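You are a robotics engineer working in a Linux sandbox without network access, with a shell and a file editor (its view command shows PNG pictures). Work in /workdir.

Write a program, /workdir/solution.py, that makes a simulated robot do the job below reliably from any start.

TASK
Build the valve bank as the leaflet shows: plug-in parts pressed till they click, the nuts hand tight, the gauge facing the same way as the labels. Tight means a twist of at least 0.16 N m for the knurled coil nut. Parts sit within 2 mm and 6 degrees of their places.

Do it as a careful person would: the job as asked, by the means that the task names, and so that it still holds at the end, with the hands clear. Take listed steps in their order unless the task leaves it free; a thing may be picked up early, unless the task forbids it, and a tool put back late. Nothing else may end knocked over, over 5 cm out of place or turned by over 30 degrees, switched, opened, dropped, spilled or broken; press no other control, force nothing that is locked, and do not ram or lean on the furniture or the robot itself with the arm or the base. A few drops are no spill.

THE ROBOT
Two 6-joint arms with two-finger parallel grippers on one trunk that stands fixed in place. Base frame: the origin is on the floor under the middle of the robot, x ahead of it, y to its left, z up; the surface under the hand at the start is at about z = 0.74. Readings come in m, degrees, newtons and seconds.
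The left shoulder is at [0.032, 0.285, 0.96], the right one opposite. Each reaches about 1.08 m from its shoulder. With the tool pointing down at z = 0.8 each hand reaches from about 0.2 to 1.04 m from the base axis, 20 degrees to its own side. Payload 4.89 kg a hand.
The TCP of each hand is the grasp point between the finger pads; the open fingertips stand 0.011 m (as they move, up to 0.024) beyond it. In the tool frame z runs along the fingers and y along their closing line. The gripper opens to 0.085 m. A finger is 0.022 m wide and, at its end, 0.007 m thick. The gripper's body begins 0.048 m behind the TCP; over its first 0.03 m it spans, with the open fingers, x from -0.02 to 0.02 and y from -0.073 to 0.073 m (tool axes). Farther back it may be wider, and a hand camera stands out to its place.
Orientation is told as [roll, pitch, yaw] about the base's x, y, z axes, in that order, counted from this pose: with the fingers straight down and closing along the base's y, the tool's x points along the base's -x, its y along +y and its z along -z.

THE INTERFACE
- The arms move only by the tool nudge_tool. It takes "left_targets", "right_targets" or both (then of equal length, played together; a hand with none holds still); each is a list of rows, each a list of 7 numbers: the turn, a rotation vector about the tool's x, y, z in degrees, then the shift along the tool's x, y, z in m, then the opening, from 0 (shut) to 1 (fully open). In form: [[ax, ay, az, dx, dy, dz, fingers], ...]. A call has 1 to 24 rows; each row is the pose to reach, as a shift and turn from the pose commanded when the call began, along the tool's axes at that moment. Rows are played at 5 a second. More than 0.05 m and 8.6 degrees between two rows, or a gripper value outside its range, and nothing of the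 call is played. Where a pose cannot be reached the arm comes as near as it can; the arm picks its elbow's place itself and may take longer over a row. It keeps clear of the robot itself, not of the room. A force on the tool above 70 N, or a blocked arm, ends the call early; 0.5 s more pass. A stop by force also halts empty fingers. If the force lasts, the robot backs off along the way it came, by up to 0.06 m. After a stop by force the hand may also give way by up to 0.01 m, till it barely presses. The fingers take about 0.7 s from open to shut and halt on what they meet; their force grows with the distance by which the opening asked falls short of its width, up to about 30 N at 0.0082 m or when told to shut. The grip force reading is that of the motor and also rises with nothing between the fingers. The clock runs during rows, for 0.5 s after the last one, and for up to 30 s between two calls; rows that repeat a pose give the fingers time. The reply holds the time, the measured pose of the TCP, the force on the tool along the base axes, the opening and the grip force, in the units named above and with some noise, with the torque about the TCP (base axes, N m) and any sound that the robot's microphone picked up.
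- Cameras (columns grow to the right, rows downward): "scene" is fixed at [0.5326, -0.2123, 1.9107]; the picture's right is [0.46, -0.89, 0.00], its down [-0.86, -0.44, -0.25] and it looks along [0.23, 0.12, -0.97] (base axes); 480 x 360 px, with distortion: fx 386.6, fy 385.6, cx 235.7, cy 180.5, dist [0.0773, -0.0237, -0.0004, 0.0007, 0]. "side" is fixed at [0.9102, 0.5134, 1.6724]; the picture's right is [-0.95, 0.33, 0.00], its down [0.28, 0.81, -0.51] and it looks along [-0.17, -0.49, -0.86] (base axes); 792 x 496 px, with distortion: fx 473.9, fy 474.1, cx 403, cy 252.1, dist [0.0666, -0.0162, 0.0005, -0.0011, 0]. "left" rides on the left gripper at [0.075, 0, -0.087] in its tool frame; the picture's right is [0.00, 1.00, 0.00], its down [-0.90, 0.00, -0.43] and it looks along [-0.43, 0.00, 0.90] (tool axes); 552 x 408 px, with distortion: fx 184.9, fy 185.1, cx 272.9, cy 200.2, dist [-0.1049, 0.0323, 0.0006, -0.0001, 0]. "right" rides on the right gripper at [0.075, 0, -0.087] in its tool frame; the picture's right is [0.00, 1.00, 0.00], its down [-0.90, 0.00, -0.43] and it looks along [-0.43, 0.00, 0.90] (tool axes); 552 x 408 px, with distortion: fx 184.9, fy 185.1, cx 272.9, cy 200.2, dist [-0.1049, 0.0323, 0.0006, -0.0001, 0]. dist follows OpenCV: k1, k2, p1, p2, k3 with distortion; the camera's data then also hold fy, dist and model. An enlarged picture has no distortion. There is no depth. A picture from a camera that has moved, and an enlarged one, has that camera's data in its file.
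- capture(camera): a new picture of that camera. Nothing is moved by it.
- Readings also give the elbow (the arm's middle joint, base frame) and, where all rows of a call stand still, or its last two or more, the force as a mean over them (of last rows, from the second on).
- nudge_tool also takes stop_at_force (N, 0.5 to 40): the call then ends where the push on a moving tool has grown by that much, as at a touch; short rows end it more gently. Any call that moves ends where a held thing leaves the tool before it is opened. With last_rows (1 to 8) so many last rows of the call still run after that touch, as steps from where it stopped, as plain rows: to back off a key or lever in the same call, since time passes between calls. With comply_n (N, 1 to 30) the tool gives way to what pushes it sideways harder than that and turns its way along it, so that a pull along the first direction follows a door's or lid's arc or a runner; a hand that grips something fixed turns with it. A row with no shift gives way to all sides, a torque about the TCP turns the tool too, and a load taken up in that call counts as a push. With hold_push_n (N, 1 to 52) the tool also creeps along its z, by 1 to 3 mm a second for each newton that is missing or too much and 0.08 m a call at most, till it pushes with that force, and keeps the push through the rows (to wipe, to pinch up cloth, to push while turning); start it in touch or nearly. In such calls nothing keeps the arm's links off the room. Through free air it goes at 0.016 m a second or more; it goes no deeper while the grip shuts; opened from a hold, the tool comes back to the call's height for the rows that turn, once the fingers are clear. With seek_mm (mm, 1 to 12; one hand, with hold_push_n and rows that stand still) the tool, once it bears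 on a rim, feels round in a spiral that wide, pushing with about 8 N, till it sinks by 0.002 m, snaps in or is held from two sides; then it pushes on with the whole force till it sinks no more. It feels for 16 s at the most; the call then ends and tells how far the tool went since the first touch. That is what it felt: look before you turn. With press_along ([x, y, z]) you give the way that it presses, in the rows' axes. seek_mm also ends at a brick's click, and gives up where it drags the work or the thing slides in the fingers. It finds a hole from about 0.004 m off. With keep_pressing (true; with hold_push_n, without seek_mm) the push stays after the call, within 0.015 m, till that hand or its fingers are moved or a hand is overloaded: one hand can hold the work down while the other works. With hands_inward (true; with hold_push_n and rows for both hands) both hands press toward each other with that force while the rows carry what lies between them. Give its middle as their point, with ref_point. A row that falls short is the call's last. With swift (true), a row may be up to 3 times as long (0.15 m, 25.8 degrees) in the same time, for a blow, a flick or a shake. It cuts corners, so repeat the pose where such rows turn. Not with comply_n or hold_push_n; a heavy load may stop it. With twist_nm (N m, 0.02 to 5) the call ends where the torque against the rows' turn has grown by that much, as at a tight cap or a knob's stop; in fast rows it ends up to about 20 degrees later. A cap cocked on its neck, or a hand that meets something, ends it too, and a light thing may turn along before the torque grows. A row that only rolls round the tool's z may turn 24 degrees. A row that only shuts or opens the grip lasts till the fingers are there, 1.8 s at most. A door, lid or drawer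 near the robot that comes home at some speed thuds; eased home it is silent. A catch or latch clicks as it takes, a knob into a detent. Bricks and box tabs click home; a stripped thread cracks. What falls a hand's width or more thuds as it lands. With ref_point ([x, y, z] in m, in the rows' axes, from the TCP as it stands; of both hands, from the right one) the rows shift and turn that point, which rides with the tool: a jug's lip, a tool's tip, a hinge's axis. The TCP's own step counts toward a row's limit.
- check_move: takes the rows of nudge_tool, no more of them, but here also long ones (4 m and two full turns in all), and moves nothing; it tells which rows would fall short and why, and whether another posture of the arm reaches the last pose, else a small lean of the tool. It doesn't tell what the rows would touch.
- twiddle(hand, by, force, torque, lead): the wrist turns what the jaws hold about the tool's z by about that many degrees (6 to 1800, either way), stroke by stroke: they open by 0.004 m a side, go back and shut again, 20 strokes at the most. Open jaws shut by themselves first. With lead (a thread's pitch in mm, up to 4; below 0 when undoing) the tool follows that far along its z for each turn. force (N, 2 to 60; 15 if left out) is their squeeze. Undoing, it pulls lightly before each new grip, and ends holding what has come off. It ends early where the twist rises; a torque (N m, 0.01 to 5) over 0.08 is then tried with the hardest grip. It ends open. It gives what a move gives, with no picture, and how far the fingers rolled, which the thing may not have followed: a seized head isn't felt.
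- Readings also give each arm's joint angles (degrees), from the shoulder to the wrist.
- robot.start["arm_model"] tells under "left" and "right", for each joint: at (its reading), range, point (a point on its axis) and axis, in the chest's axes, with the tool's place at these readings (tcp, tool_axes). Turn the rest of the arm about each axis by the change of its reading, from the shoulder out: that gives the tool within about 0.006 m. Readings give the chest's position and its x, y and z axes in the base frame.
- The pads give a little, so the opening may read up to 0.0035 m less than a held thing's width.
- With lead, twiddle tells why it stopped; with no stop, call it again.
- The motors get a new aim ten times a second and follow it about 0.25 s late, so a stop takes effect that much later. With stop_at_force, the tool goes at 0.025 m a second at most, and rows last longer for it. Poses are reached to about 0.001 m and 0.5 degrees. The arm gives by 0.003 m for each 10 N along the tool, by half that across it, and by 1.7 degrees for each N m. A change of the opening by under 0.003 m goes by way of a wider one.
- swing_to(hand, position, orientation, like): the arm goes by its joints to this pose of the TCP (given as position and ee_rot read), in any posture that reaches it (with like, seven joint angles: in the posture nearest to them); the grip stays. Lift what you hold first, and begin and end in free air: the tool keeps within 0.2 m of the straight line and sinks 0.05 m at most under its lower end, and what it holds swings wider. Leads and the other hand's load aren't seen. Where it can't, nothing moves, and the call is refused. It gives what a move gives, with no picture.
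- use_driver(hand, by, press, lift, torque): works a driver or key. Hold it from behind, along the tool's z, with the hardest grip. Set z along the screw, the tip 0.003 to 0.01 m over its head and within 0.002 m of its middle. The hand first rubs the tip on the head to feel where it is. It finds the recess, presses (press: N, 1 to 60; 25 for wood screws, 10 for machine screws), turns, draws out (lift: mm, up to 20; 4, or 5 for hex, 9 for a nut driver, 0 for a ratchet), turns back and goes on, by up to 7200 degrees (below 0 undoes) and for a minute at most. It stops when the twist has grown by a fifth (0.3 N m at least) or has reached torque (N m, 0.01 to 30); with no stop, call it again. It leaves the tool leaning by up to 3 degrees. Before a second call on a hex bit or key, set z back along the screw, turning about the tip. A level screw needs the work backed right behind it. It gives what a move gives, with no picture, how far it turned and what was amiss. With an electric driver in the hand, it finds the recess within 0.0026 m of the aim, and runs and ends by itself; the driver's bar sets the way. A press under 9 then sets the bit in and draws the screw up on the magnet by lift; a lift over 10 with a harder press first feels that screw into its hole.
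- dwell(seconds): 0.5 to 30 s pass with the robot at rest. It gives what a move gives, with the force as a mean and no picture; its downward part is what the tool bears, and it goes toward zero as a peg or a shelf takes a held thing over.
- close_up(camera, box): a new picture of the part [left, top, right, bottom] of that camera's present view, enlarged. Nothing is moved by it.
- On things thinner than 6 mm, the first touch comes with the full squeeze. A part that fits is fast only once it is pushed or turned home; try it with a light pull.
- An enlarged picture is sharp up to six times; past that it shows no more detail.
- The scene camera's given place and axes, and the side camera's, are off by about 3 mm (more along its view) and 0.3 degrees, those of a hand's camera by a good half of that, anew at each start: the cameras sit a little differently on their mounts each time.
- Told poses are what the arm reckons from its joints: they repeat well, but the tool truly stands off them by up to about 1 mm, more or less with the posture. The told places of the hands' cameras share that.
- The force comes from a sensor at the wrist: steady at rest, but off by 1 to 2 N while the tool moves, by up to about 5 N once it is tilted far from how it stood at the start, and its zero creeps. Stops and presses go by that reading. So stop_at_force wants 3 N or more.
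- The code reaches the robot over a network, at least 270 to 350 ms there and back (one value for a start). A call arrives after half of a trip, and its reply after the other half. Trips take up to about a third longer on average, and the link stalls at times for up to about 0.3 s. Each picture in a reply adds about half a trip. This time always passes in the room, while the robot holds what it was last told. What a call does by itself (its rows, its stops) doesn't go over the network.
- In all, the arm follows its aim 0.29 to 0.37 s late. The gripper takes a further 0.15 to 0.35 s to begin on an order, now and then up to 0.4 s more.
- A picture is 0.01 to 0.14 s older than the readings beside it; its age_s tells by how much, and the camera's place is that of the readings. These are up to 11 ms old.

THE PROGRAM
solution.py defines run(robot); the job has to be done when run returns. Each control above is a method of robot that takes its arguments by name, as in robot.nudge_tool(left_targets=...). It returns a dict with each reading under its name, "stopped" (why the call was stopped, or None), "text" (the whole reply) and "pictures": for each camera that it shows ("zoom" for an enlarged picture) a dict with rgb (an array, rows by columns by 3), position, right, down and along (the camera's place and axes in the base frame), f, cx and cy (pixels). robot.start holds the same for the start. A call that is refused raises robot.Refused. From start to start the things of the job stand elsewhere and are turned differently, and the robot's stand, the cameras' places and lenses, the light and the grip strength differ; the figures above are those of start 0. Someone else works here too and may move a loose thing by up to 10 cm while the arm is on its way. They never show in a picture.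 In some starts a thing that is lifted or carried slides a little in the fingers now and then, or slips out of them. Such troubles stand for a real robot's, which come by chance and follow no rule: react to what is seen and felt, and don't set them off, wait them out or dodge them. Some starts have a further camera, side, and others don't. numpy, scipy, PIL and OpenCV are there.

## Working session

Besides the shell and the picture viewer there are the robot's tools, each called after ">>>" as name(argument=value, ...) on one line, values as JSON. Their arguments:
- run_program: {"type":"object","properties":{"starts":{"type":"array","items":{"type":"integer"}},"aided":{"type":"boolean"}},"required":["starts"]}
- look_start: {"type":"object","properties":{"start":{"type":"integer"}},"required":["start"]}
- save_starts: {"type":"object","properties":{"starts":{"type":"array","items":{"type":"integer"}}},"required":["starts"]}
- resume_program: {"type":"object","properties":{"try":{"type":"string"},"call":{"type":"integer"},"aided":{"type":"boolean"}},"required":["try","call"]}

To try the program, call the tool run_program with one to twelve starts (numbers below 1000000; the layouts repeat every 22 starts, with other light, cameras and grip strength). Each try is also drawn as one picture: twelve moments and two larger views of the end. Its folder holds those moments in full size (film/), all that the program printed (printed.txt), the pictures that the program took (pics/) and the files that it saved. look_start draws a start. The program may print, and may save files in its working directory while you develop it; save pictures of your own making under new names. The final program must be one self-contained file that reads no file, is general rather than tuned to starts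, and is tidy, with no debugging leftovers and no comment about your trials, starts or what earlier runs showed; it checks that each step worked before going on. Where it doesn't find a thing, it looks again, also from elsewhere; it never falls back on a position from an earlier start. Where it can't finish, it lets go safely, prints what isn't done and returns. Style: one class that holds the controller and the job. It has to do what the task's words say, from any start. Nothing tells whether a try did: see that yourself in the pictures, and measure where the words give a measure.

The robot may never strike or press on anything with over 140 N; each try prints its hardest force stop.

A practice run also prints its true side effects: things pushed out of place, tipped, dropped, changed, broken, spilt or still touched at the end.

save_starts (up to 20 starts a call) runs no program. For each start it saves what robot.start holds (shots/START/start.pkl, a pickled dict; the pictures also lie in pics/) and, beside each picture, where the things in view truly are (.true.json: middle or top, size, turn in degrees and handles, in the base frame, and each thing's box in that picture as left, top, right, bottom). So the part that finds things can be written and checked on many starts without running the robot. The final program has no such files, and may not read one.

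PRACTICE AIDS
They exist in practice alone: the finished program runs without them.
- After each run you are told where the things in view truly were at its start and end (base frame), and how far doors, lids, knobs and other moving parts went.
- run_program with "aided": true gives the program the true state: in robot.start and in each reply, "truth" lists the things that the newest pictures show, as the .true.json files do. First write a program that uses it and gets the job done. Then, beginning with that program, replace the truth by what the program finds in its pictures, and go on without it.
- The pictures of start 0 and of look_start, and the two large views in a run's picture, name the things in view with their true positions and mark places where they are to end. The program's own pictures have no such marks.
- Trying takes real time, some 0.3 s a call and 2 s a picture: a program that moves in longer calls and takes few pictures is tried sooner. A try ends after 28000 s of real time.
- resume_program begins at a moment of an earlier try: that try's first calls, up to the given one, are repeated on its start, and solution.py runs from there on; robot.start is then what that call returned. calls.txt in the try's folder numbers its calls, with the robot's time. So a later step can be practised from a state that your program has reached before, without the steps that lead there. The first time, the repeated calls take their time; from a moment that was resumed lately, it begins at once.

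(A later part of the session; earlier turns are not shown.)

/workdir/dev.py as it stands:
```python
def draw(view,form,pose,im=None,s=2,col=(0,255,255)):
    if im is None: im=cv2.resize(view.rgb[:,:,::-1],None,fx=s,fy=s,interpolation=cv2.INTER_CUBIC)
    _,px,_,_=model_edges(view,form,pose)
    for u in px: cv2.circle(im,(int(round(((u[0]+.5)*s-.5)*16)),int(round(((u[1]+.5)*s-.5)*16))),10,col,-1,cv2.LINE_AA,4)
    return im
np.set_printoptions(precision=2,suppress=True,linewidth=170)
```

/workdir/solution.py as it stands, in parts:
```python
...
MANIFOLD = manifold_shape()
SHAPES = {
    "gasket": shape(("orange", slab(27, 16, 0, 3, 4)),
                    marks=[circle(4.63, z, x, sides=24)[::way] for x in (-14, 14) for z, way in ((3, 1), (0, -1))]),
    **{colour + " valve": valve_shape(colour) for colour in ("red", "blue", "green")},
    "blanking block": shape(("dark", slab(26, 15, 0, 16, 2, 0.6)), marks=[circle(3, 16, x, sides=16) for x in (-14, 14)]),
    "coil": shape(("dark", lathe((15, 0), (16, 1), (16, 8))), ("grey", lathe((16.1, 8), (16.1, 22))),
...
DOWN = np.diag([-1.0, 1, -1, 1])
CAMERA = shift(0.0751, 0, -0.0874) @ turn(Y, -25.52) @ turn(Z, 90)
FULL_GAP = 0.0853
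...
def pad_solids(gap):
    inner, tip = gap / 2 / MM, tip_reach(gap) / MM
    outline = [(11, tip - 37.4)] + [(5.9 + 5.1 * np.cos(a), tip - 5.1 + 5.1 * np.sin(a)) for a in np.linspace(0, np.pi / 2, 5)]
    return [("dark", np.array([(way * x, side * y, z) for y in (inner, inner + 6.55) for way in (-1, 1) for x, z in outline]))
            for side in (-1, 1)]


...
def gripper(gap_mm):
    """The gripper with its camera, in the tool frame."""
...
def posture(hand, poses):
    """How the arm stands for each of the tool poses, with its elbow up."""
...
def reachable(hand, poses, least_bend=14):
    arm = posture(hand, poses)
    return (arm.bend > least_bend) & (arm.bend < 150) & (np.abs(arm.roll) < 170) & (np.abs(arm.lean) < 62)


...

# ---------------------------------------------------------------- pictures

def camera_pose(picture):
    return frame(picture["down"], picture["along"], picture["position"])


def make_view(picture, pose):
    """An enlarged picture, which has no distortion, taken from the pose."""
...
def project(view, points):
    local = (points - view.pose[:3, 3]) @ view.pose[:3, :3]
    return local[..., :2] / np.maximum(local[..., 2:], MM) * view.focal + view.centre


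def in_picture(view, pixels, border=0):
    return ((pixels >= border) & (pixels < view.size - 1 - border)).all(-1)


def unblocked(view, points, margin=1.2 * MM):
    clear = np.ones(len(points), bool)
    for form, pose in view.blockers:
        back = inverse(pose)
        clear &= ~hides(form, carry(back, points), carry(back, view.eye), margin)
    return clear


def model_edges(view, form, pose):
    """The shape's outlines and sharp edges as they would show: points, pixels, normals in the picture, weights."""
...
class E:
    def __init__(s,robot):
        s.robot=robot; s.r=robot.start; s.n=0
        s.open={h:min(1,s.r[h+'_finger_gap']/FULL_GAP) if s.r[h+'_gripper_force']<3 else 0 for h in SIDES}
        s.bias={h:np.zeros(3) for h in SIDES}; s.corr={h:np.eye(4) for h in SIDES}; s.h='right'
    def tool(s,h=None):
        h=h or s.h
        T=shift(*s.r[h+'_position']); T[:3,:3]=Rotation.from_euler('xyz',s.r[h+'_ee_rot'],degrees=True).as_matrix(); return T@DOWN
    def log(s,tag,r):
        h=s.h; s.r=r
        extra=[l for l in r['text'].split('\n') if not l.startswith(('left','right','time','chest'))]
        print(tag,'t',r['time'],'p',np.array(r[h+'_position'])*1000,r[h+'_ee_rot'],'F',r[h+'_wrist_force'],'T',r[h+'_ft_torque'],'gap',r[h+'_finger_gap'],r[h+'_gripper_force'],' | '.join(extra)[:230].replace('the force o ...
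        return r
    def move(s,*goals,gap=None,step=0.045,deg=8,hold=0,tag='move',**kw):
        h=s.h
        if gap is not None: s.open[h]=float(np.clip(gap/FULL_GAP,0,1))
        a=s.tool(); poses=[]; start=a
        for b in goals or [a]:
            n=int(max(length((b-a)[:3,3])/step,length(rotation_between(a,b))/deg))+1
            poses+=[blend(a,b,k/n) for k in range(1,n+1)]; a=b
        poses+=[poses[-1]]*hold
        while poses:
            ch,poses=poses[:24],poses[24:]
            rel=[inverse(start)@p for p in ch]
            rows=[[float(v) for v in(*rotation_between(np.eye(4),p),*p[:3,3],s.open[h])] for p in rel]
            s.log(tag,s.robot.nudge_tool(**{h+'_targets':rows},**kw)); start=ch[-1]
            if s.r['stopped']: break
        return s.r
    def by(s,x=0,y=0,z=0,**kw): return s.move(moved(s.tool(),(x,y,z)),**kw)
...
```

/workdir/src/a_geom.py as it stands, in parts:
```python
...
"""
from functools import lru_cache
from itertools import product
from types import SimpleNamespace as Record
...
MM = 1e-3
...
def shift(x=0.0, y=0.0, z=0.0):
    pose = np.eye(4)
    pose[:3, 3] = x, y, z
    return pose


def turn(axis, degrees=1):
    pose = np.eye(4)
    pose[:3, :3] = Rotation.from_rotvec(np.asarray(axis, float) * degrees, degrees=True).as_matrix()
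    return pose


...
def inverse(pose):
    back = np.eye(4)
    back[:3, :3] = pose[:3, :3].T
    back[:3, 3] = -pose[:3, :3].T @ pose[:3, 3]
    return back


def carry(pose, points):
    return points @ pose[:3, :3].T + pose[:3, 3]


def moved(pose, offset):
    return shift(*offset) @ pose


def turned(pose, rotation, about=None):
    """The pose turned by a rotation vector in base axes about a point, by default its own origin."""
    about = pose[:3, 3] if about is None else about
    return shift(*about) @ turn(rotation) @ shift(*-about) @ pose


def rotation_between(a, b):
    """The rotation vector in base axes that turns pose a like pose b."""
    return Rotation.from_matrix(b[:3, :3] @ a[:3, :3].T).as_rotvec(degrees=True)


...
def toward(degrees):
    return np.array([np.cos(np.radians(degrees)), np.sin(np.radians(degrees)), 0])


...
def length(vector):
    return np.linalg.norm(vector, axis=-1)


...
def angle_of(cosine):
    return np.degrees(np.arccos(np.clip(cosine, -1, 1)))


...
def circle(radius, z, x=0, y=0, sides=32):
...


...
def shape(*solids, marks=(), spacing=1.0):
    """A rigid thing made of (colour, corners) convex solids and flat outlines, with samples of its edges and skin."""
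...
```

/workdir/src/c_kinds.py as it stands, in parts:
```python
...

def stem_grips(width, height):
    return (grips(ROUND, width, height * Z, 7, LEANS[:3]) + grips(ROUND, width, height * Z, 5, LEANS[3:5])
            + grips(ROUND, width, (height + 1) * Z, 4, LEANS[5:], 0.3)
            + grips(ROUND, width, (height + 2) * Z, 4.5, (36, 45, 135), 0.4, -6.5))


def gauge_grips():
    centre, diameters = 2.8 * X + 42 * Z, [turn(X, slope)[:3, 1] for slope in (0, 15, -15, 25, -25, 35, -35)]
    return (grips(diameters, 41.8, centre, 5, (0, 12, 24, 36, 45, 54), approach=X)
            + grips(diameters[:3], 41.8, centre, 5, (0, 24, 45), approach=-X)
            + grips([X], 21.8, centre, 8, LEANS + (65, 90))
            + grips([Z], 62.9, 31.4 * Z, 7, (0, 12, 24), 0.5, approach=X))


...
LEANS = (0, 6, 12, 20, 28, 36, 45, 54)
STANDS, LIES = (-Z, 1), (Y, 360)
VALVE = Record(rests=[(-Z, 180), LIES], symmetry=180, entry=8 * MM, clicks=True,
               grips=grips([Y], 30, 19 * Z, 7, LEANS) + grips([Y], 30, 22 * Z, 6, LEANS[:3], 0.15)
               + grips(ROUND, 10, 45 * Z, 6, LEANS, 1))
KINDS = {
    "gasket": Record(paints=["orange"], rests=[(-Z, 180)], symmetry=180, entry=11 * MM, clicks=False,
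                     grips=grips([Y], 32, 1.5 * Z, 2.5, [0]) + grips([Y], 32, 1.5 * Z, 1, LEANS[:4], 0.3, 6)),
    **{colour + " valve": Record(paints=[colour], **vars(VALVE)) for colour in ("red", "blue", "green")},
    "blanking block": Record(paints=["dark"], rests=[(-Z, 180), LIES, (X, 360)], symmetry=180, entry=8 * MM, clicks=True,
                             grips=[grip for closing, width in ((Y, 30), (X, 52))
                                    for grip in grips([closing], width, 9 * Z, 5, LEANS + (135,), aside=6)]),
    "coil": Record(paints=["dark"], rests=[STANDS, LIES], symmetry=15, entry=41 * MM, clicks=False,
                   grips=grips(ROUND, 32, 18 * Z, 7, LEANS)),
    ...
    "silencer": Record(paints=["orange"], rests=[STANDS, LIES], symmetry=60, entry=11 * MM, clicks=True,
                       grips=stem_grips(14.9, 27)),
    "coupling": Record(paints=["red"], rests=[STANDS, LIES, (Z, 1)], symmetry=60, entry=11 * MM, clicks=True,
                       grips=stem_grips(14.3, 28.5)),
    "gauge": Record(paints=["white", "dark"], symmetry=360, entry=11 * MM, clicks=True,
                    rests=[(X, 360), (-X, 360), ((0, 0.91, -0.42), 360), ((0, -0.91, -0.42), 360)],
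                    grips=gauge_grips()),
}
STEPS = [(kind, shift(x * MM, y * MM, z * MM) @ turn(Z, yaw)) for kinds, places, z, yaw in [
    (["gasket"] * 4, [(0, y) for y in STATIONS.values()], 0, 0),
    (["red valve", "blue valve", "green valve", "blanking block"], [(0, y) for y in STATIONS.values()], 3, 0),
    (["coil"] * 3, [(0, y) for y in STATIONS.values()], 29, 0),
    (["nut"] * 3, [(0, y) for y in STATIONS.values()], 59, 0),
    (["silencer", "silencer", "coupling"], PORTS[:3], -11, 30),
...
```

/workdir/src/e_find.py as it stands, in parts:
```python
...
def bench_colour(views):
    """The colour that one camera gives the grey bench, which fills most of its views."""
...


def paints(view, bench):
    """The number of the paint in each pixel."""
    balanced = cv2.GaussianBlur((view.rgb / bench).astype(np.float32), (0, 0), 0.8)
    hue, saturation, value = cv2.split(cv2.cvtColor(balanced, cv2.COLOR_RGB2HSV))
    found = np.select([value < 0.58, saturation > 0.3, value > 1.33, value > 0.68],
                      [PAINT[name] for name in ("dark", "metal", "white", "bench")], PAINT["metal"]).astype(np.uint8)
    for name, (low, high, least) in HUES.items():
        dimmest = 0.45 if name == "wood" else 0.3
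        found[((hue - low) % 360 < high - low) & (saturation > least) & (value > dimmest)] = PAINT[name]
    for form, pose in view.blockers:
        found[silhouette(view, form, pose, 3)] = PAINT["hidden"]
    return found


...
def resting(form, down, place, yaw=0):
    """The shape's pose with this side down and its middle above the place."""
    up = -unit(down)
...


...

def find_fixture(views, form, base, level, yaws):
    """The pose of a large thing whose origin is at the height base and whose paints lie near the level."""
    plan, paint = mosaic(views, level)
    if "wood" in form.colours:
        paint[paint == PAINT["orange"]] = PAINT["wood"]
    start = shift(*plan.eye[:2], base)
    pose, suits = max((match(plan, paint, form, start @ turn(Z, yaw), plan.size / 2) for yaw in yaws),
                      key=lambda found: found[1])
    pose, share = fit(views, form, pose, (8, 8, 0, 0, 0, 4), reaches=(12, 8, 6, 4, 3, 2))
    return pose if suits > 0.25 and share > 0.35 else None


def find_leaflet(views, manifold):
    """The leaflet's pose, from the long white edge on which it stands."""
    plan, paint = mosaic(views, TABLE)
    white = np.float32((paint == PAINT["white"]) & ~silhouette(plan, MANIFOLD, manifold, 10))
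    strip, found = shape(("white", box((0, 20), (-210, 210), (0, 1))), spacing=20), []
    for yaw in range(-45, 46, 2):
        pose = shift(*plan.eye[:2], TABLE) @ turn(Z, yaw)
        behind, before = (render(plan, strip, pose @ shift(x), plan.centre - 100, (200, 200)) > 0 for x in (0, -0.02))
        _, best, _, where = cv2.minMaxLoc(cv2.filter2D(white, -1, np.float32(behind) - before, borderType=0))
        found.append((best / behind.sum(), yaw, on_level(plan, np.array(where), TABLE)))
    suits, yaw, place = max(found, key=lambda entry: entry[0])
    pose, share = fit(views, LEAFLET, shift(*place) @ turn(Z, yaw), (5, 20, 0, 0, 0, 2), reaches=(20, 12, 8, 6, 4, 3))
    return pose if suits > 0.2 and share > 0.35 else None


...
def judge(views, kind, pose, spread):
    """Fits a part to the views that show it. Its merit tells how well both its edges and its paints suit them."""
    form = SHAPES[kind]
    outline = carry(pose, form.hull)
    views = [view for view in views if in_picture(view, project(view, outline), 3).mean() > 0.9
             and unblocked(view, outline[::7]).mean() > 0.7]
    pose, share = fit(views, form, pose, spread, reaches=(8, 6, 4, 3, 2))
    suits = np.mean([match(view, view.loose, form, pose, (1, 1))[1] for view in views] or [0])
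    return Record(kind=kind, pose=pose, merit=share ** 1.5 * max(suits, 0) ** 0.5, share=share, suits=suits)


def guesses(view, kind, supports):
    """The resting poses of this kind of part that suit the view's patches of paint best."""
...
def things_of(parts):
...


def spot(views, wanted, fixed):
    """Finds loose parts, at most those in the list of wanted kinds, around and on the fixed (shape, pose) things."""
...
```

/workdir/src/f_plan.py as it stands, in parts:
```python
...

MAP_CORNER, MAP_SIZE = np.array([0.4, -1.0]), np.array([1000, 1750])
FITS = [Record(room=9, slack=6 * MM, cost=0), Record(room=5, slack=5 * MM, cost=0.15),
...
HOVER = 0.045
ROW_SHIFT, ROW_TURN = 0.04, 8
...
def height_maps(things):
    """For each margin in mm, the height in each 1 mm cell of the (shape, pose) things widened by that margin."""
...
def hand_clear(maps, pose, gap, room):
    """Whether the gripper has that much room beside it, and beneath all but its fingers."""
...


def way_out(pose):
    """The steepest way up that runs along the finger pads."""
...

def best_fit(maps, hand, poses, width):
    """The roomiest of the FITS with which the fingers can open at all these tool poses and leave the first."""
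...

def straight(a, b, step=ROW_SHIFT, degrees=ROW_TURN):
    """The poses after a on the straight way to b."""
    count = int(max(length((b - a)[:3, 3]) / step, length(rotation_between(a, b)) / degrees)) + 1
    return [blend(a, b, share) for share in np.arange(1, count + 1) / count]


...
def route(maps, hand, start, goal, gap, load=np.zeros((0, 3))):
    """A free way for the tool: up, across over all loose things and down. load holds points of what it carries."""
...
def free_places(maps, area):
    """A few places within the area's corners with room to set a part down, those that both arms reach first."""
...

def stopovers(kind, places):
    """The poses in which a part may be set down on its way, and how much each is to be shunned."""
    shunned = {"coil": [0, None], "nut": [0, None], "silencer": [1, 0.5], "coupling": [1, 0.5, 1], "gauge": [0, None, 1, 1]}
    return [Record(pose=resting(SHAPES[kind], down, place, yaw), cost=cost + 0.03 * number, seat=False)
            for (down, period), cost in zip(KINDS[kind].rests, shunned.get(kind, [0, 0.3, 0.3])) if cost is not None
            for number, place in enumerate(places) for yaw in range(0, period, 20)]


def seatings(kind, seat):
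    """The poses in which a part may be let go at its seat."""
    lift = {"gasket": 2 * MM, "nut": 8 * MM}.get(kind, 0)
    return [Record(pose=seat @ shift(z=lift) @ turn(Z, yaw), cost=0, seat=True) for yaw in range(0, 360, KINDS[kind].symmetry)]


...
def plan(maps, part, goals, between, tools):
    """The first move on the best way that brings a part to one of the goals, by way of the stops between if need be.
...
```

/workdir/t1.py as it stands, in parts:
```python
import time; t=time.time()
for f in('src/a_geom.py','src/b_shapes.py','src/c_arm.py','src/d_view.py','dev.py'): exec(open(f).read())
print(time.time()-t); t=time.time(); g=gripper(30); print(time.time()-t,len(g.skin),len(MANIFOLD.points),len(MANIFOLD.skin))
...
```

```bash
cd /workdir && python3 - <<'E'
import pickle,numpy as np
c=np.array([pickle.load(open(f'shots/{i}/start.pkl','rb'))['chest position'] for i in range(22)]); print(c.min(0),c.max(0))
E
cat > src/g_job.py <<'E'


# ---------------------------------------------------------------- the controller and the job

Trouble = RuntimeError
PARKED = {hand: moved(DOWN, (0.45, 0.58 * side, 1.05)) for hand, side in SIDES.items()}
SURVEY = [(0.72, 0.08), (0.97, 0.08), (0.97, 0.34), (0.72, 0.34), (0.72, -0.44), (0.72, -0.18), (0.97, -0.18),
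          (0.97, -0.44), (0.97, -0.66), (0.72, -0.66)]
SECOND_SURVEY = [(x, y) for y, xs in zip((0.42, 0.2, -0.04, -0.3, -0.54, -0.74), [(0.62, 0.84, 1.08), (1.08, 0.84, 0.62)] * 3)
                 for x in xs]
TIGHT, TIGHTENING_GRIP, LEAD = 0.16, 28, 1.5 * MM


class Assembler:
    """Finds the parts with the hand cameras and fits them to the manifold one by one, checking each."""

    def __init__(self, robot):
        self.robot, self.reading, self.sounds = robot, robot.start, []
        self.hand = "right"
        self.gaps = dict.fromkeys(SIDES, FULL_GAP)
        self.lenses = {hand: robot.start["pictures"][hand] for hand in SIDES}
        self.offsets = {hand: (camera_pose(self.lenses[hand]) @ inverse(CAMERA) - self.tool(hand))[:3, 3] for hand in SIDES}
        self.mounts, self.bench = dict.fromkeys(SIDES, CAMERA), {}
        self.manifold, self.fixtures, self.area = None, [], None
        self.loose, self.done, self.load, self.suspects = [], set(), None, []

    # -------- moving

    def tool(self, hand=None):
        hand = hand or self.hand
        pose = shift(*self.reading[hand + "_position"])
        pose[:3, :3] = Rotation.from_euler("xyz", self.reading[hand + "_ee_rot"], degrees=True).as_matrix()
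        return pose @ DOWN

    def sense(self, name):
        return np.array(self.reading[f"{self.hand}_{name}"])

    def call(self, control, **arguments):
        self.reading = getattr(self.robot, control)(**arguments)
        self.sounds += re.findall("snap|pop", str(self.reading.get("heard")))

    def play(self, poses, gaps=None, **options):
        """Takes the tool through the poses. Returns why it was stopped, if it was."""
        gaps = [self.gaps[self.hand]] * len(poses) if gaps is None else gaps
        self.gaps[self.hand] = gaps[-1]
        origins = [self.tool(), *poses]
        for first in range(0, len(poses), 24):
            steps = [inverse(origins[first]) @ pose for pose in poses[first:first + 24]]
            rows = [[*rotation_between(np.eye(4), step).tolist(), *step[:3, 3].tolist(), float(np.clip(gap / FULL_GAP, 0, 1))]
                    for step, gap in zip(steps, gaps[first:])]
            self.call("nudge_tool", **{self.hand + "_targets": rows}, **options)
            if self.reading["stopped"]:
                break
        return self.reading["stopped"]

    def move(self, goal, step=ROW_SHIFT, **options):
        return self.play(straight(self.tool(), goal, step), **options)

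    def settle(self, goal, within=0.6 * MM):
        for _ in range(3):
            if length((self.tool() - goal)[:3, 3]) > within or length(rotation_between(self.tool(), goal)) > 0.8:
                self.move(goal)

    def lower(self, goal, step, force=5):
        """Goes to the goal unless something is touched. Returns how far above the goal the tool ended."""
        self.move(goal, step, stop_at_force=force)
        self.check_grip()
        return (self.tool() - goal)[2, 3]

    def relieve(self, free):
        """Backs off till the tool bears no more than the force that it bore when free."""
        excess = self.sense("wrist_force")[2] - free
        if excess > 3:
            self.move(moved(self.tool(), Z * 0.3 * MM * (excess - 1)))

    def fingers(self, gap):
        self.play([self.tool()], [gap])

    def rise(self, height=HOVER):
        """Leaves along the finger pads, then straight up."""
        start = self.tool()
        aside = moved(start, 0.02 * way_out(start))
        self.play(straight(start, aside, 0.01) + straight(aside, moved(aside, Z * max(height - 0.02, 0))))

    def travel(self, goal, gap=None):
        """Goes to the goal by a free way, with the fingers set to the gap if one is given."""
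        maps, load = height_maps(self.things()), np.zeros((0, 3))
        if self.load:
            load = carry(self.load.pose, SHAPES[self.load.kind].skin)
        elif gap is not None and abs(gap - self.gaps[self.hand]) > MM:
            self.fingers(gap)
        for _ in range(3):
            start = self.tool()
            if length((start - goal)[:3, 3]) < 0.012 and length(rotation_between(start, goal)) < 8:
                return self.settle(goal, 1.5 * MM)
            poses = route(maps, self.hand, start, goal, self.sense("finger_gap"), load)
            if poses is None:
                raise Trouble("there is no free way")
            stopped = self.play(poses)
            self.check_grip()
            if stopped:
                raise Trouble(stopped)
        raise Trouble("the arm falls short")

    def use(self, hand):
        if hand != self.hand:
            self.travel(PARKED[self.hand])
            self.hand = hand

    # -------- seeing

    def seat(self, step):
        return self.manifold @ STEPS[step][1]

    def fixed(self, steps=None):
        """The (shape, pose) of the fixtures and of the parts of these steps, by default those that are done."""
        return self.fixtures + [(SHAPES[STEPS[step][0]], self.seat(step)) for step in (self.done if steps is None else steps)]

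    def things(self, but=None):
        return self.fixed() + things_of(part for part in self.loose if part is not but)

    def look(self, point, radius):
        """An enlarged picture of what lies within the radius of the point."""
        lens = self.lenses[self.hand]
        size = np.array(np.shape(lens["rgb"])[1::-1])
        local = carry(inverse(self.tool() @ CAMERA), point)
        pixel = cv2.projectPoints(local[None], np.zeros(3), np.zeros(3), np.diag([lens["f"], lens["f"], 1.0]),
                                  np.array(lens["dist"], float))[0].ravel() + (lens["cx"], lens["cy"])
        half = np.clip(radius * lens["f"] * length(local) / local[2] ** 2 / size[1], 1 / 12, 0.49) * size
        pixel = np.clip(pixel, half, size - half)
        picture = self.robot.close_up(camera=self.hand, box=[int(edge) for edge in (*(pixel - half), *(pixel + half))])
        picture = picture["pictures"]["zoom"]
        tool = moved(camera_pose(picture) @ inverse(CAMERA), -self.offsets[self.hand])
        view = make_view(picture, tool @ self.mounts[self.hand])
        view.hand, view.tool, view.blockers = self.hand, tool, [(gripper(round(self.sense("finger_gap") / MM)), tool)]
        return view

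    def locate(self, view, form, pose, spread, axes=np.eye(4), reaches=(22, 15, 10, 6, 4, 3, 2, 2)):
        """Fits a shape to a close view, minding what else is known to stand in the way."""
        middle = carry(pose, form.middle)
        held = [(SHAPES[self.load.kind], view.tool @ self.load.pose)] if self.load else []
        near = [(other, place) for other, place in self.things() + held
                if 0.012 * (other is form) < length(carry(place, other.middle) - middle) < form.radius + other.radius + 0.08
                and not (other is form is MANIFOLD)]
        return fit([Record(**{**vars(view), "blockers": view.blockers + near})], form, pose, spread, axes, reaches)

    def look_at(self, form, pose):
        return self.look(carry(pose, form.middle), 1.2 * form.radius + 0.012)

    def measure_mount(self):
        """How the camera truly sits on the gripper, from the open finger pads, and how well they showed."""
        view = self.look(self.tool()[:3, 3], 0.05)
        view.pose, view.eye, view.blockers = CAMERA, CAMERA[:3, 3], []
        pads, share = fit([view], shape(*pad_solids(FULL_GAP), spacing=0.5), np.eye(4), (2, 2, 2, 0.15, 0.15, 0.15),
                          reaches=(14, 10, 6, 4, 3, 2, 2))
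        return inverse(pads) @ CAMERA, share

    def overlook(self, place, distance=0.33):
        """A wide view of the bench around the place from above, or None where no camera gets there."""
        point = np.array([*place[:2], TABLE])
        self.use("left" if point[1] > (-0.1 if self.hand == "left" else 0.05) else "right")
        maps = height_maps(self.things())
        for tilt in range(0, 50, 5):
            pose = turn(Y, -tilt) @ DOWN
            pose = moved(pose, point - distance * (pose @ turn(Y, -9))[:3, 2] - (pose @ CAMERA)[:3, 3])
            if reachable(self.hand, pose, 20) and route(maps, self.hand, self.tool(), pose, FULL_GAP):
                self.travel(pose, FULL_GAP)
                return self.look(point, distance / 2)
        return None

    def survey(self):
        """Calibrates the cameras and finds the fixtures and the loose parts."""
        self.use("left")
        views, mounts = [], {hand: [] for hand in SIDES}
        for place in SURVEY:
            views.append(self.overlook(place))
            mounts[self.hand].append(self.measure_mount())
        for hand in SIDES:
            best = [mount for mount, _ in sorted(mounts[hand], key=lambda found: -found[1])[:3]]
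            self.mounts[hand] = min(best, key=lambda mount: sum(length((mount - other)[:3, 3]) for other in best))
            self.bench[hand] = bench_colour([view for view in views if view.hand == hand])
        for view in views:
            view.pose = view.tool @ self.mounts[view.hand]
            view.eye, view.paint = view.pose[:3, 3], paints(view, self.bench[view.hand])
        if not self.find_fixtures(views):
            views += self.views_of(SECOND_SURVEY)
            if not self.find_fixtures(views):
                raise Trouble("the manifold or the leaflet is nowhere to be seen")
        self.loose = spot(views, self.missing(), self.fixed())
        self.area = np.array([pose[:3, 3] for _, pose in self.things()])

    def find_fixtures(self, views):
        self.manifold = find_fixture(views, MANIFOLD, TABLE + 0.028, TABLE + 0.028, range(-60, 61, 3))
        leaflet = None if self.manifold is None else find_leaflet(views, self.manifold)
        found = [(MANIFOLD, self.manifold), (LEAFLET, leaflet)] + [
            (form, find_fixture(views, form, TABLE, TABLE + level, range(-90, 90, 6)))
            for form, level in ((RACK, 0.012), (HOLDER, 0.018))]
        self.fixtures = [(form, pose) for form, pose in found if pose is not None]
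        return leaflet is not None

    def views_of(self, places, distance=0.33):
        views = [view for view in (self.overlook(place, distance) for place in places) if view]
        for view in views:
            view.paint = paints(view, self.bench[view.hand])
        return views

    def missing(self):
        """The kinds of the parts that are neither fitted nor known to lie somewhere."""
        kinds = Counter(kind for step, (kind, _) in enumerate(STEPS) if step not in self.done)
        return list((kinds - Counter(part.kind for part in self.loose)).elements())

    def search(self, places, distance=0.33):
        """Finds the loose parts around these places afresh."""
        views = self.views_of(places, distance)
        for number, (form, pose) in enumerate(self.fixtures):
            if form is RACK or form is HOLDER:
                self.fixtures[number] = form, follow_fixture(views, form, pose)
        self.loose = [part for part in self.loose if not showing(views, SHAPES[part.kind], part.pose)]
        self.loose += spot(views, self.missing(), self.things())

    def find(self, kind):
        """Looks ever more widely till a part of this kind is known."""
        around = [place[:2] + 0.11 * toward(angle)[:2] for place in self.suspects[-1:] for angle in (90, 0, -90, 180)]
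        for places, distance in ((around, 0.26), (SURVEY, 0.33), (SECOND_SURVEY, 0.3)):
            if all(part.kind != kind for part in self.loose):
                self.search(places, distance)
        if all(part.kind != kind for part in self.loose):
            raise LookupError(f"no {kind} is to be seen")

    # -------- taking and setting down

    def check_grip(self):
        if self.load and self.sense("finger_gap") < min(self.load.grip.width - 6 * MM, 0.6 * self.load.grip.width + 2 * MM):
            kind, self.load = self.load.kind, None
            self.suspects.append(self.tool()[:3, 3])
            raise Trouble(f"the {kind} has slipped out of the fingers")

    def examine(self, part):
        """Measures the part from close by. Returns its pose, or raises Trouble if it isn't there."""
        form = SHAPES[part.kind]
        view = self.look_at(form, part.pose)
        spread = (4, 4, 0.5, 0, 0, 5) if getattr(part, "level", True) else (3, 3, 3, 4, 4, 5)
        starts = [part.pose]
        if KINDS[part.kind].symmetry == 60 and part.pose[2, 2] > 0.9 and not getattr(part, "examined", False):
            starts = [part.pose @ turn(Z, yaw) for yaw in range(-30, 30, 10)]
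        pose, share = max((self.locate(view, form, start, spread) for start in starts), key=lambda found: found[1])
        part.examined = True
        if share < 0.45 or share < 0.7 and length((pose - part.pose)[:3, 3]) > 3 * MM:
            raise Trouble(f"the {part.kind} isn't where it was")
        return pose

    def take(self, move):
        """Picks up the part of a move. Returns False if it lies otherwise than planned for."""
        part, grip = move.part, move.grip
        part.pose = move.source
        self.suspects.append(part.pose[:3, 3])
        self.use(move.hand)
        self.travel(moved(part.pose @ grip.pose, HOVER * Z), grip.width + 2 * move.taking)
        planned, seen = part.pose, self.examine(part)
        if length((seen - planned)[:3, 3]) > 3 * MM or length(rotation_between(planned, seen)) > 4:
            part.pose = moved(seen, Z * (planned - seen)[2, 3] * getattr(part, "level", True))
            return False
        part.pose, goal = seen, seen @ grip.pose
        self.settle(moved(goal, HOVER * Z), 1.5 * MM)
        free = self.sense("wrist_force")[2]
        if self.lower(goal, 5 * MM, 6) > 2.5 * MM:
            raise Trouble(f"the fingers touch something on the way to the {part.kind}")
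        if self.reading["stopped"]:
            self.relieve(free - 1.5)
        else:
            self.settle(goal, 0.9 * MM)
        part.pose = self.examine(part)
        pose = squared(inverse(self.tool()) @ part.pose, grip)
        if length(carry(pose @ grip.pose, np.zeros(3))) > 3 * MM:
            raise Trouble(f"the {part.kind} has moved between the fingers")
        self.fingers(0)
        if not -4.5 * MM < self.sense("finger_gap") - grip.width < 2.5 * MM:
            raise Trouble(f"the fingers haven't closed on the {part.kind} as they should")
        self.loose = [other for other in self.loose if other is not part]
        self.load = Record(kind=part.kind, grip=grip, pose=pose, source=part.pose, taken_at=self.tool(), slack=move.taking)
        self.load.shown, self.load.share = self.seen_in_hand([pose])
        self.rise()
        self.check_grip()
        return True

    def seen_in_hand(self, guesses, view=None):
        form = SHAPES[self.load.kind]
        view = view or self.look_at(form, self.tool() @ guesses[0])
        pose, share = max((fit([view], form, view.tool @ guess, (1.5, 0.3, 1.5, 0.3, 3, 0.3), view.tool, (16, 11, 8, 6, 4, 3, 2, 2))
                           for guess in guesses), key=lambda found: found[1])
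        return inverse(view.tool) @ pose, share

    def follow_slip(self):
        """Compares how the part shows in the fingers with how it first did, and allows for any slip."""
        load, form = self.load, SHAPES[self.load.kind]
        view = self.look_at(form, self.tool() @ load.pose)
        shown, share = self.seen_in_hand([load.shown], view)
        if share < 0.8 * load.share:
            pivot = carry(load.pose, load.grip.centre[:3, 3])
            shown, share = self.seen_in_hand([shown] + [moved(turned(load.shown, Y * angle, pivot), (x * MM, 0, z * MM))
                                              for angle, x, z in product((-12, 0, 12), (-4, 0, 4), (-3, 0, 3, 6))], view)
        if share < 0.6 * load.share:
            raise Trouble(f"the {load.kind} has slipped far in the fingers")
        if length(carry(shown, form.hull) - carry(load.shown, form.hull)).max() > 0.7 * MM:
            load.pose, load.shown = shown @ inverse(load.shown) @ load.pose, shown

    def bring(self, pose, height):
        """Brings the held part to that height above the pose, allowing for any slip on the way."""
        self.travel(moved(pose @ inverse(self.load.pose), height * Z))
        self.follow_slip()
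        maps = height_maps(self.things())
        tool = pose @ inverse(self.load.pose)
        if not reachable(self.hand, tool, 7) or not hand_clear(maps, moved(tool, 0.7 * MM * Z), self.load.grip.width, 1):
            raise Trouble(f"the {self.load.kind} has slipped so that the hand has no room")

    def let_go(self, slack, free):
        self.relieve(free)
        gap, self.load = self.load.grip.width + 2 * slack, None
        self.fingers(gap)
        self.rise()

    def set_down(self, move):
        pose, kind = move.target.pose, self.load.kind
        self.bring(pose, HOVER)
        self.suspects.append(pose[:3, 3])
        goal, free = pose @ inverse(self.load.pose), self.sense("wrist_force")[2]
        self.settle(moved(goal, HOVER * Z), MM)
        if self.lower(moved(goal, 4 * MM * Z), 5 * MM) > 3 * MM:
            raise Trouble(f"something is in the way where the {kind} was to be set down")
        self.lower(moved(goal, -4 * MM * Z), MM, 3)
        left = self.tool() @ self.load.pose
        self.let_go(move.leaving, free)
        self.loose.append(Record(kind=kind, pose=moved(pose, (left - pose)[:3, 3] * [1, 1, 0]), level=move.target.level))

    def put_back(self):
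        """Sets the held part down where it came from, as well as its pose in the fingers is known."""
        load = self.load
        goal = load.source @ inverse(load.pose)
        if not reachable(self.hand, goal) or not best_fit(height_maps(self.things()), self.hand, [goal], load.grip.width):
            goal = load.taken_at
        self.suspects.append(load.source[:3, 3])
        self.travel(moved(goal, HOVER * Z))
        free = self.sense("wrist_force")[2]
        self.lower(moved(goal, -MM * Z), 2 * MM, 3)
        self.let_go(load.slack, free)

    # -------- fitting

    def align(self, step):
        """The manifold's pose as it shows from where the hand is now. Checks the part on which this step builds."""
        view = self.look(self.seat(step)[:3, 3] * [1, 1, 0] + Z * (self.manifold[2, 3] + 0.01), 0.075)
        manifold, share = self.locate(view, MANIFOLD, self.manifold, (1.5, 1.5, 1, 0.1, 0.1, 0.15), reaches=(9, 6, 4, 3, 2, 2))
        return manifold if share > 0.3 else self.manifold

    def enter(self, step, move):
        """Brings the held part into its hole or onto its pins. Returns the tool's pose for the seat and the free force."""
        kind, place = self.load.kind, inverse(self.manifold) @ move.target.pose
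        entry = KINDS[kind].entry - (move.target.pose - self.seat(step))[2, 3]
        for attempt in range(3):
            self.bring(self.manifold @ place, entry + 0.016)
            goal = self.align(step) @ place @ inverse(self.load.pose)
            self.move(moved(goal, (entry + 3 * MM) * Z))
            self.settle(moved(goal, (entry + 3 * MM) * Z))
            free = self.sense("wrist_force")[2]
            above = self.lower(moved(goal, -MM * Z * (kind != "gasket")), 3 * MM if kind == "coil" else 1.2 * MM, 4) - MM
            if above > entry - 1.5 * MM and attempt and kind != "gasket":
                down = (-Z @ self.tool()[:3, :3]).tolist()
                self.play([self.tool()] * 3, hold_push_n=8, seek_mm=4, press_along=down)
                above = (self.tool() - goal)[2, 3]
                goal = moved(self.tool(), -above * Z)
            if above < (entry - 1.5 * MM if KINDS[kind].clicks or kind == "nut" else 2 * MM):
                return goal, free
            self.move(moved(self.tool(), (entry + 0.016 - above) * Z))
        raise Trouble(f"the {kind} doesn't go in")

    def clicked(self):
        return self.sounds[-1:] == ["snap"]

    def press(self, goal, free):
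        """Presses the held part home in small steps."""
        for _ in range(12):
            if self.clicked() or self.sense("wrist_force")[2] - free > 24 or (self.tool() - goal)[2, 3] < -2 * MM:
                return
            self.play([moved(self.tool(), -1.5 * MM * Z)] * 3)

    def press_on_top(self, step):
        """Presses a part that stands in its place home with the fingertips."""
        kind, maps = STEPS[step][0], height_maps(self.fixed(self.done - {step}) + things_of(self.loose))
        height, gap = KINDS[kind].top
        choices = grips([X, Y], gap, height * Z, 0, LEANS[:4], aside=9)
        hand, poses, _ = easiest(maps, [[self.seat(step) @ grip.pose] for grip in choices], gap * MM)
        self.use(hand)
        self.travel(moved(poses[0], HOVER * Z), gap * MM)
        goal = self.align(step) @ inverse(self.manifold) @ poses[0]
        self.settle(moved(goal, HOVER * Z))
        self.lower(moved(goal, -2 * MM * Z), 2 * MM, 4)
        self.play([self.tool()] * 6, hold_push_n=30 if KINDS[kind].clicks else 5, press_along=(-Z @ goal[:3, :3]).tolist())
        self.rise()

    def misfit(self, step, pose, lift=0):
        """How far the part that should have this pose is off it, as seen from where the hand is. None if it isn't there."""
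        form = SHAPES[STEPS[step][0]]
        pose = self.align(step) @ inverse(self.manifold) @ pose
        view = self.look_at(form, pose)
        seen, share = max((self.locate(view, form, moved(pose, height * MM * Z), (0.5, 0.5, 2, 1, 1, 2), reaches=(10, 6, 4, 3, 2, 2))
                           for height in (0, 5)), key=lambda found: found[1])
        return length(carry(seen, form.middle) - carry(pose, form.middle)) if share > 0.35 else None

    def screw_down(self, step):
        """Turns the nut down stroke by stroke till the fingers slip on it at more than the twist asked for."""
        seat = self.seat(step)
        hand, poses, slack = widest_stroke(height_maps(self.fixed(self.done - {step}) + things_of(self.loose)), seat)
        self.use(hand)
        opened = 0.0256 + 2 * slack
        self.travel(moved(poses[0], 0.025 * Z), opened)
        correction = self.align(step) @ inverse(self.manifold)
        poses = [moved(correction @ pose, Z * (MM + LEAD * ROW_TURN / 360 * (len(poses) - number)))
                 for number, pose in enumerate(poses)]
        if self.lower(poses[0], 4 * MM) > 2 * MM:
            raise Trouble("the fingers touch something on the way to the nut")
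        shut, tight = 0, 0
        for _ in range(int(3200 / ROW_TURN / (len(poses) - 1)) + 4):
            self.settle(poses[0], 0.8 * MM)
            self.fingers(shut)
            if abs(self.sense("finger_gap") - 0.0256) > 4 * MM:
                raise Trouble("the nut isn't between the fingers")
            if not shut and self.sense("gripper_force") > TIGHTENING_GRIP + 2:
                shut = self.sense("finger_gap") - 8.2 * MM * TIGHTENING_GRIP / self.sense("gripper_force")
            self.play(poses[1:])
            twist = self.twist_about(seat)
            self.fingers(opened)
            twist -= self.twist_about(seat)
            tight = tight + 1 if twist > 0.7 * TIGHT else 0
            if tight >= 3 and twist > TIGHT or tight >= 6:
                return self.rise()
            self.play(poses[::-1][1:])
        raise Trouble("the nut doesn't get tight")

    def twist_about(self, pose):
        return (self.sense("ft_torque") + np.cross((self.tool() - pose)[:3, 3], self.sense("wrist_force")))[2]

    def install(self, step, move):
        kind, pose = self.load.kind, moved(move.target.pose, Z * (self.seat(step) - move.target.pose)[2, 3])
        self.sounds = []
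        self.suspects.append(pose[:3, 3])
        goal, free = self.enter(step, move)
        if KINDS[kind].clicks:
            self.press(goal, free)
        if kind == "nut":
            self.relieve(free)
            start = self.tool()
            self.play([turned(start, -Z * angle, carry(start, self.load.pose[:3, 3])) for angle in np.arange(7.5, 91, 7.5)],
                      hold_push_n=3, press_along=(-Z @ start[:3, :3]).tolist())
        self.let_go(move.leaving, free)
        self.done.add(step)
        try:
            self.secure(step, pose)
        except Trouble:
            self.done.discard(step)
            raise

    def secure(self, step, pose):
        """Finishes a part that has been let go at its seat and makes sure that it sits there."""
        kind = STEPS[step][0]
        if kind == "nut":
            self.screw_down(step)
        for attempt in range(3):
            off = self.misfit(step, pose)
            if off is None:
                break
            if off < (2.5 if kind == "nut" else 1.7) * MM and (self.clicked() or not KINDS[kind].clicks or attempt == 2):
                return
            if attempt < 2 and kind != "nut":
                self.press_on_top(step)
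        raise Trouble(f"the {kind} doesn't sit in its place")

    # -------- the job

    def plan_for(self, part, goals, things):
        maps = height_maps(things)
        between = stopovers(part.kind, free_places(maps, self.area), self.seat(len(STEPS) - 1))
        return plan(maps, part, goals, between, {hand: self.tool(hand) for hand in SIDES})

    def shift_aside(self, part):
        """Sets a part down where it is in no one's way and the finished bank isn't in its way."""
        places = free_places(height_maps(self.fixed(range(len(STEPS))) + things_of(self.loose)), self.area)
        goals = [stop for stop in stopovers(part.kind, places) if stop.cost < 0.2]
        move = self.plan_for(part, goals, self.things(but=part)) if goals else None
        if move and self.take(move):
            self.set_down(move)
        return move is not None

    def hemmed_in(self):
        """A loose part that the fitted parts would keep the hand from by the time of its step."""
        for part in self.loose:
            step = max(number for number, (kind, _) in enumerate(STEPS) if kind == part.kind)
            if part.kind != "gasket" and length((part.pose - self.manifold)[:2, 3]) < 0.3 and not getattr(part, "free", False):
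                later = [other for other in self.loose if other is not part
                         and any(kind == other.kind for kind, _ in STEPS[step + 1:])]
                if not self.plan_for(part, seatings(part.kind, self.seat(step)), self.fixed(range(step)) + things_of(later)):
                    return part
                part.free = True
        return None

    def advance(self, step):
        """Makes one move toward the step."""
        kind = STEPS[step][0]
        self.find(kind)
        parts = [part for part in self.loose if part.kind == kind]
        moves = [self.plan_for(part, seatings(kind, self.seat(step)), self.things(but=part)) for part in parts]
        move = min((move for move in moves if move), key=lambda move: move.cost, default=None)
        if move is None:
            others = [other for other in self.loose if 0 < length((other.pose - parts[0].pose)[:2, 3]) < 0.15]
            if not any(self.shift_aside(other) for other in sorted(others, key=lambda other: length((other.pose - parts[0].pose)[:2, 3]))):
                raise Trouble(f"the hands can't get at the {kind}")
        elif not (hemmed := self.hemmed_in()) or not self.shift_aside(hemmed):
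            if hemmed:
                hemmed.free = True
            if self.take(move):
                self.install(step, move) if move.target.seat else self.set_down(move)

    def withdraw(self):
        """Frees the hand: what it holds is put back, and it leaves upward."""
        if self.load:
            self.move(moved(self.tool(), 0.02 * Z))
            self.put_back()
        elif self.tool()[2, 3] < TABLE + 0.16:
            self.fingers(self.sense("finger_gap") + 6 * MM * (self.sense("gripper_force") > 5))
            self.rise()

    def build(self):
        troubles, shaken = Counter(), False
        while len(self.done) < len(STEPS):
            step = min(set(range(len(STEPS))) - self.done)
            try:
                if shaken:
                    self.withdraw()
                    self.search(distinct(self.suspects[-2:]))
                    shaken = False
                self.advance(step)
            except (Trouble, self.robot.Refused) as trouble:
                print(f"Step {step + 1}, {STEPS[step][0]}: {trouble}")
                troubles[step] += 1
                if troubles[step] > 10:
                    raise LookupError("it went wrong too often") from trouble
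                shaken = True

    def run(self):
        try:
            self.survey()
            self.build()
        except (LookupError, Trouble, self.robot.Refused) as trouble:
            print(f"Stopped: {trouble}")
        for finish in (self.withdraw, lambda: self.travel(PARKED[self.hand])):
            with suppress(Trouble, self.robot.Refused):
                finish()
        undone = [kind for step, (kind, _) in enumerate(STEPS) if step not in self.done]
        print("Not done: " + ", ".join(undone) if undone else "The valve bank is built.")


def run(robot):
    Assembler(robot).run()
E
python3 - <<'E'
s=open('src/a_geom.py').read()
s=s.replace("from functools import lru_cache\n","import re\nfrom collections import Counter\nfrom contextlib import suppress\nfrom functools import lru_cache\n")
open('src/a_geom.py','w').write(s)

s=open('src/c_kinds.py').read()
s=s.replace("grips(diameters[:3], 41.8, centre, 5, (0, 24, 45), approach=-X)","grips(diameters, 41.8, centre, 5, (0, 24, 36, 45, 54), approach=-X)")
s=s.replace("grips([Z], 62.9, 31.4 * Z, 7, (0, 12, 24), 0.5, approach=X)","grips([Z], 62.9, 31.4 * Z, 6, (0, 12, 24, 36, 45), 0.5, approach=X)")
s=s.replace("entry=8 * MM, clicks=True,\n               grips=grips([Y], 30, 19","entry=8 * MM, clicks=True, top=(26, 14),\n               grips=grips([Y], 30, 19")
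s=s.replace('''symmetry=180, entry=11 * MM, clicks=False,''','''symmetry=180, entry=11 * MM, clicks=False, top=(3, 0),''')
s=s.replace('''symmetry=180, entry=8 * MM, clicks=True,
                             grips=[''','''symmetry=180, entry=8 * MM, clicks=True,
                             top=(16, 0), grips=[''')
s=s.replace("entry=41 * MM, clicks=False,","entry=41 * MM, clicks=False, top=(30, 14),")
s=s.replace("grips=stem_grips(14.9, 27)","top=(43, 0), grips=stem_grips(14.9, 27)").replace("grips=stem_grips(14.3, 28.5)","top=(35.7, 0), grips=stem_grips(14.3, 28.5)").replace("grips=gauge_grips()","top=(62.9, 0), grips=gauge_grips()")
s=s.replace('''def stem_grips''','''def squared(pose, grip):
    """A part's pose in the tool frame once the closing fingers have centred it and set it square between them."""
    centre = inverse(grip.pose) @ grip.centre
    error = inverse(centre) @ pose @ grip.centre
    kept = shift(error[0, 3], 0, error[2, 3]) @ turn(Y, rotation_between(np.eye(4), error)[1])
    return centre @ kept @ inverse(grip.centre)


def stem_grips''')
open('src/c_kinds.py','w').write(s)

s=open('src/e_find.py').read()
s=s.replace('''def find_leaflet''','''def follow_fixture(views, form, pose):
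    """The pose of a loose wooden fixture, which is sought afresh if it doesn't show where it was."""
    views = showing(views, form, pose, 0.3)
    if not views or fit(views, form, pose, (1, 1, 0, 0, 0, 0.5), reaches=(3, 2))[1] > 0.35:
        return pose
    found = find_fixture(views, form, TABLE, TABLE + 0.015, range(-90, 90, 6))
    return pose if found is None else found


def find_leaflet''')
s=s.replace('''def find_fixture''','''def showing(views, form, pose, share=0.9):
    """The views that show at least that share of the shape."""
    outline = carry(pose, form.hull)
    return [view for view in views if in_picture(view, project(view, outline), 3).mean() > share
            and unblocked(view, outline[::7]).mean() > 0.7]


def find_fixture''')
s=s.replace('''    outline = carry(pose, form.hull)
    views = [view for view in views if in_picture(view, project(view, outline), 3).mean() > 0.9
             and unblocked(view, outline[::7]).mean() > 0.7]
    pose, share = fit(views, form, pose, spread''','''    views = showing(views, form, pose)
    pose, share = fit(views, form, pose, spread''')
open('src/e_find.py','w').write(s)

s=open('src/f_plan.py').read()
a=s.index('def stopovers'); b=s.index('def seatings')
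s=s[:a]+'''def stopovers(kind, places, hole=None):
    """The poses in which a part may be set down on its way. The gauge may also stand loosely in its hole."""
    shunned = {"gasket": [1], "coil": [0, None], "nut": [0, None], "silencer": [1, 0.5], "coupling": [1, 0.5, 1],
               "gauge": [0, None, None, None]}
    stops = [Record(pose=resting(SHAPES[kind], down, place, yaw), cost=cost + 0.03 * number, seat=False, level=True)
             for (down, period), cost in zip(KINDS[kind].rests, shunned.get(kind, [0, 0.3, 0.3])) if cost is not None
             for number, place in enumerate(places) for yaw in range(0, period, 20)]
    if kind == "gauge" and hole is not None:
        stops += [Record(pose=hole @ shift(z=5 * MM) @ turn(Z, yaw), cost=0.6, seat=False, level=False) for yaw in range(15, 360, 15)]
    return stops


def distinct(places):
    return [place for number, place in enumerate(places) if all(length((place - other)[:2]) > 0.06 for other in places[:number])]


'''+s[b:]
s=s.replace('''def straight(''','''def easiest(maps, options, width):
    """Of several lists of tool poses, the one that a hand can best take: that hand, the poses and the fingers' slack."""
    ranked = [(np.mean(angle_of(-poses[0][2, 2]) / 20 + np.maximum(1 - arm.bend / 25, 0) + np.abs(arm.roll) / 900), hand, poses)
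              for poses, hand in product(options, SIDES) for arm in [posture(hand, np.array(poses))]
              if reachable(hand, np.array([*poses, moved(poses[0], HOVER * Z)])).all()]
    for _, hand, poses in sorted(ranked, key=lambda entry: entry[0]):
        if tier := best_fit(maps, hand, poses[::3] + poses[-1:], width):
            return hand, poses, tier.slack
    raise Trouble("no hand has room there")


def widest_stroke(maps, seat):
    """The hand, the tool poses and the fingers' slack for the best stroke that turns a nut at this seat."""
    choices = grips([Y], 25.6, 7.5 * Z, 4.5, LEANS[:5], aside=6.5)
    for span in (176, 128, 88, 48):
        with suppress(Trouble):
            return easiest(maps, [[seat @ turn(Z, middle + span / 2 - angle) @ grip.pose for angle in range(0, span + 1, ROW_TURN)]
                                  for grip in choices for middle in range(-60, 61, 15)], 0.0256)
    raise Trouble("no hand has room to turn the nut")


def straight(''')
s=s.replace('''MAP_CORNER, MAP_SIZE =''','''Trouble = RuntimeError
MAP_CORNER, MAP_SIZE =''')
open('src/f_plan.py','w').write(s)
s=open('src/g_job.py').read().replace("Trouble = RuntimeError\n","")
open('src/g_job.py','w').write(s)
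E
cat > hooks.py <<'E'

# ======== development hooks
import pickle,time,traceback
np.set_printoptions(precision=1,suppress=True,linewidth=200)
NAMES={id(v):k for k,v in SHAPES.items()}; NAMES[id(MANIFOLD)]='manifold'
LOG=open('log.txt','w'); DEV=Record(n=0,calls=0,last=None)
def log(*a): print(*a,file=LOG,flush=True)
def draw(view,form,pose,s=1.5):
    im=cv2.resize(view.rgb[:,:,::-1],None,fx=s,fy=s,interpolation=cv2.INTER_CUBIC)
    for u in model_edges(view,form,pose)[1]: cv2.circle(im,(int(round(((u[0]+.5)*s-.5)*16)),int(round(((u[1]+.5)*s-.5)*16))),10,(0,255,255),-1,cv2.LINE_AA,4)
    return im
def hook(name):
    def deco(f):
        old=getattr(Assembler,name); setattr(Assembler,name,lambda s,*a,**k:f(old,s,*a,**k)); return f
    return deco
@hook('call')
def _(old,s,control,**k):
    old(s,control,**k); DEV.calls+=1; r=s.reading; h=s.hand; import sys
    f=sys._getframe(2); who=[]
    while f and len(who)<3:
        if f.f_code.co_name not in('_','<lambda>','play'): who.append(f.f_code.co_name)
        f=f.f_back
    log('  #%d %.0fs'%(DEV.calls,r['time']),'<'.join(who),h[0],np.array(r[h+'_position'])*1000,np.array(r[h+'_ee_rot']),'F',np.array(r[h+'_wrist_force']),'Tz',r[h+'_ft_torque'][2],'gap %.1f'%(r[h+'_finger_gap']*1000),r[h+'_gripper_force'],r.get('heard') or '',(r['stopped'] or '')[:70])
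@hook('look')
def _(old,s,*a):
    v=old(s,*a); DEV.calls+=1; v.n=DEV.calls; return v
_fit=fit
def fit(views,form,pose,spread,axes=np.eye(4),reaches=(10,6,4,3,2,2)):
    T,q=_fit(views,form,pose,spread,axes,reaches)
    if len(views)==1 and not hasattr(views[0],'paint') and hasattr(views[0],'n'):
        v=views[0]; name=NAMES.get(id(form),'pads'); key=(v.n,name)
        if DEV.last is None or DEV.last[0]!=key or q>DEV.last[1]:
            DEV.last=(key,q); cv2.imwrite('o%04d_%s.jpg'%(v.n,name.replace(' ','')),draw(v,form,T))
            log('    fit#%d'%v.n,name,'%.2f'%q,T[:3,3]*1000,'d',(carry(T,form.middle)-carry(pose,form.middle))*1000,rotation_between(pose,T))
    return T,q
@hook('take')
def _(old,s,m):
    state={k:v for k,v in vars(s).items() if k not in('robot','reading','lenses','fixtures')}
    state['fixtures']=[([MANIFOLD is f,RACK is f,HOLDER is f,LEAFLET is f].index(True),p) for f,p in s.fixtures]
    state['lenses']={h:{k:(v if k!='rgb' else np.zeros(v.shape[:2]+(0,))) for k,v in L.items()} for h,L in s.lenses.items()}
    pickle.dump(state,open('state%04d.pkl'%DEV.calls,'wb'))
    a,b=m.source@m.grip.pose,m.target.pose@m.grip.pose
    log('TAKE after #%d'%DEV.calls,m.part.kind,m.hand,m.source[:3,3]*1000,'->',m.target.pose[:3,3]*1000,'seat' if m.target.seat else 'stop','tilt %.0f>%.0f w%.0f'%(angle_of(-a[2,2]),angle_of(-b[2,2]),m.grip.width*1000),'slack',m.taking*1000,m.leaving*1000,'cost %.2f'%m.cost,m.moves)
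    return old(s,m)
@hook('misfit')
def _(old,s,*a):
    r=old(s,*a); log('MISFIT',STEPS[a[0]][0],r and round(r*1000,1),s.sounds); return r
@hook('follow_slip')
def _(old,s):
    a=s.load.pose; old(s); b=s.load.pose; m=SHAPES[s.load.kind].middle
    if a is not b: log('SLIP',s.load.kind,(carry(b,m)-carry(a,m))*1000,rotation_between(a,b))
@hook('twist_about')
def _(old,s,p):
    r=old(s,p); log('    twist %.3f'%r); return r
for _n in('search','survey'):
    @hook(_n)
    def _(old,s,*a):
        old(s,*a); log('LOOSE',[(p.kind,(p.pose[:3,3]*1000).round().tolist(),round(float(p.pose[2,2]),1),round(float(getattr(p,'merit',0)),2)) for p in s.loose],'missing',s.missing())
@hook('withdraw')
def _(old,s):
    log('WITHDRAW'); return old(s)
_print=print
def print(*a,**k):
    _print(*a,**k)
    if not k: _print('TROUBLE #%d'%DEV.calls,*a,file=LOG,flush=True)
E
cat > mk.sh <<'E'
#!/bin/sh
# usage: mk.sh [extra files]  (no argument: the final program)
cat src/[a-g]_*.py "$@" > solution.py && python3 -m py_compile solution.py && rm -rf __pycache__
E
mv dev.py dev_old.py; cp dev_old.py dev.py; ls src; python3 - <<'E'
import re
for f in ('d_view','e_find','c_arm'):
    s=open(f'/workdir/src/{f}.py').read(); print(f,repr(s[:30]),repr(s[-20:]))
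E
./mk.sh hooks.py; wc -l solution.py
```

```text
[-2.000e-04 -3.000e-04  9.598e-01] [2.000e-04 1.000e-04 9.603e-01]
a_geom.py
b_shapes.py
c_arm.py
c_kinds.py
d_view.py
e_find.py
f_plan.py
g_job.py
d_view '# ----------------------------' 'eturn pose, share\n\n\n'
e_find '# ----------------------------' 'd)\n    return parts\n'
c_arm '# ----------------------------' 'hand, pose).roll)\n\n\n'
1599 solution.py
```

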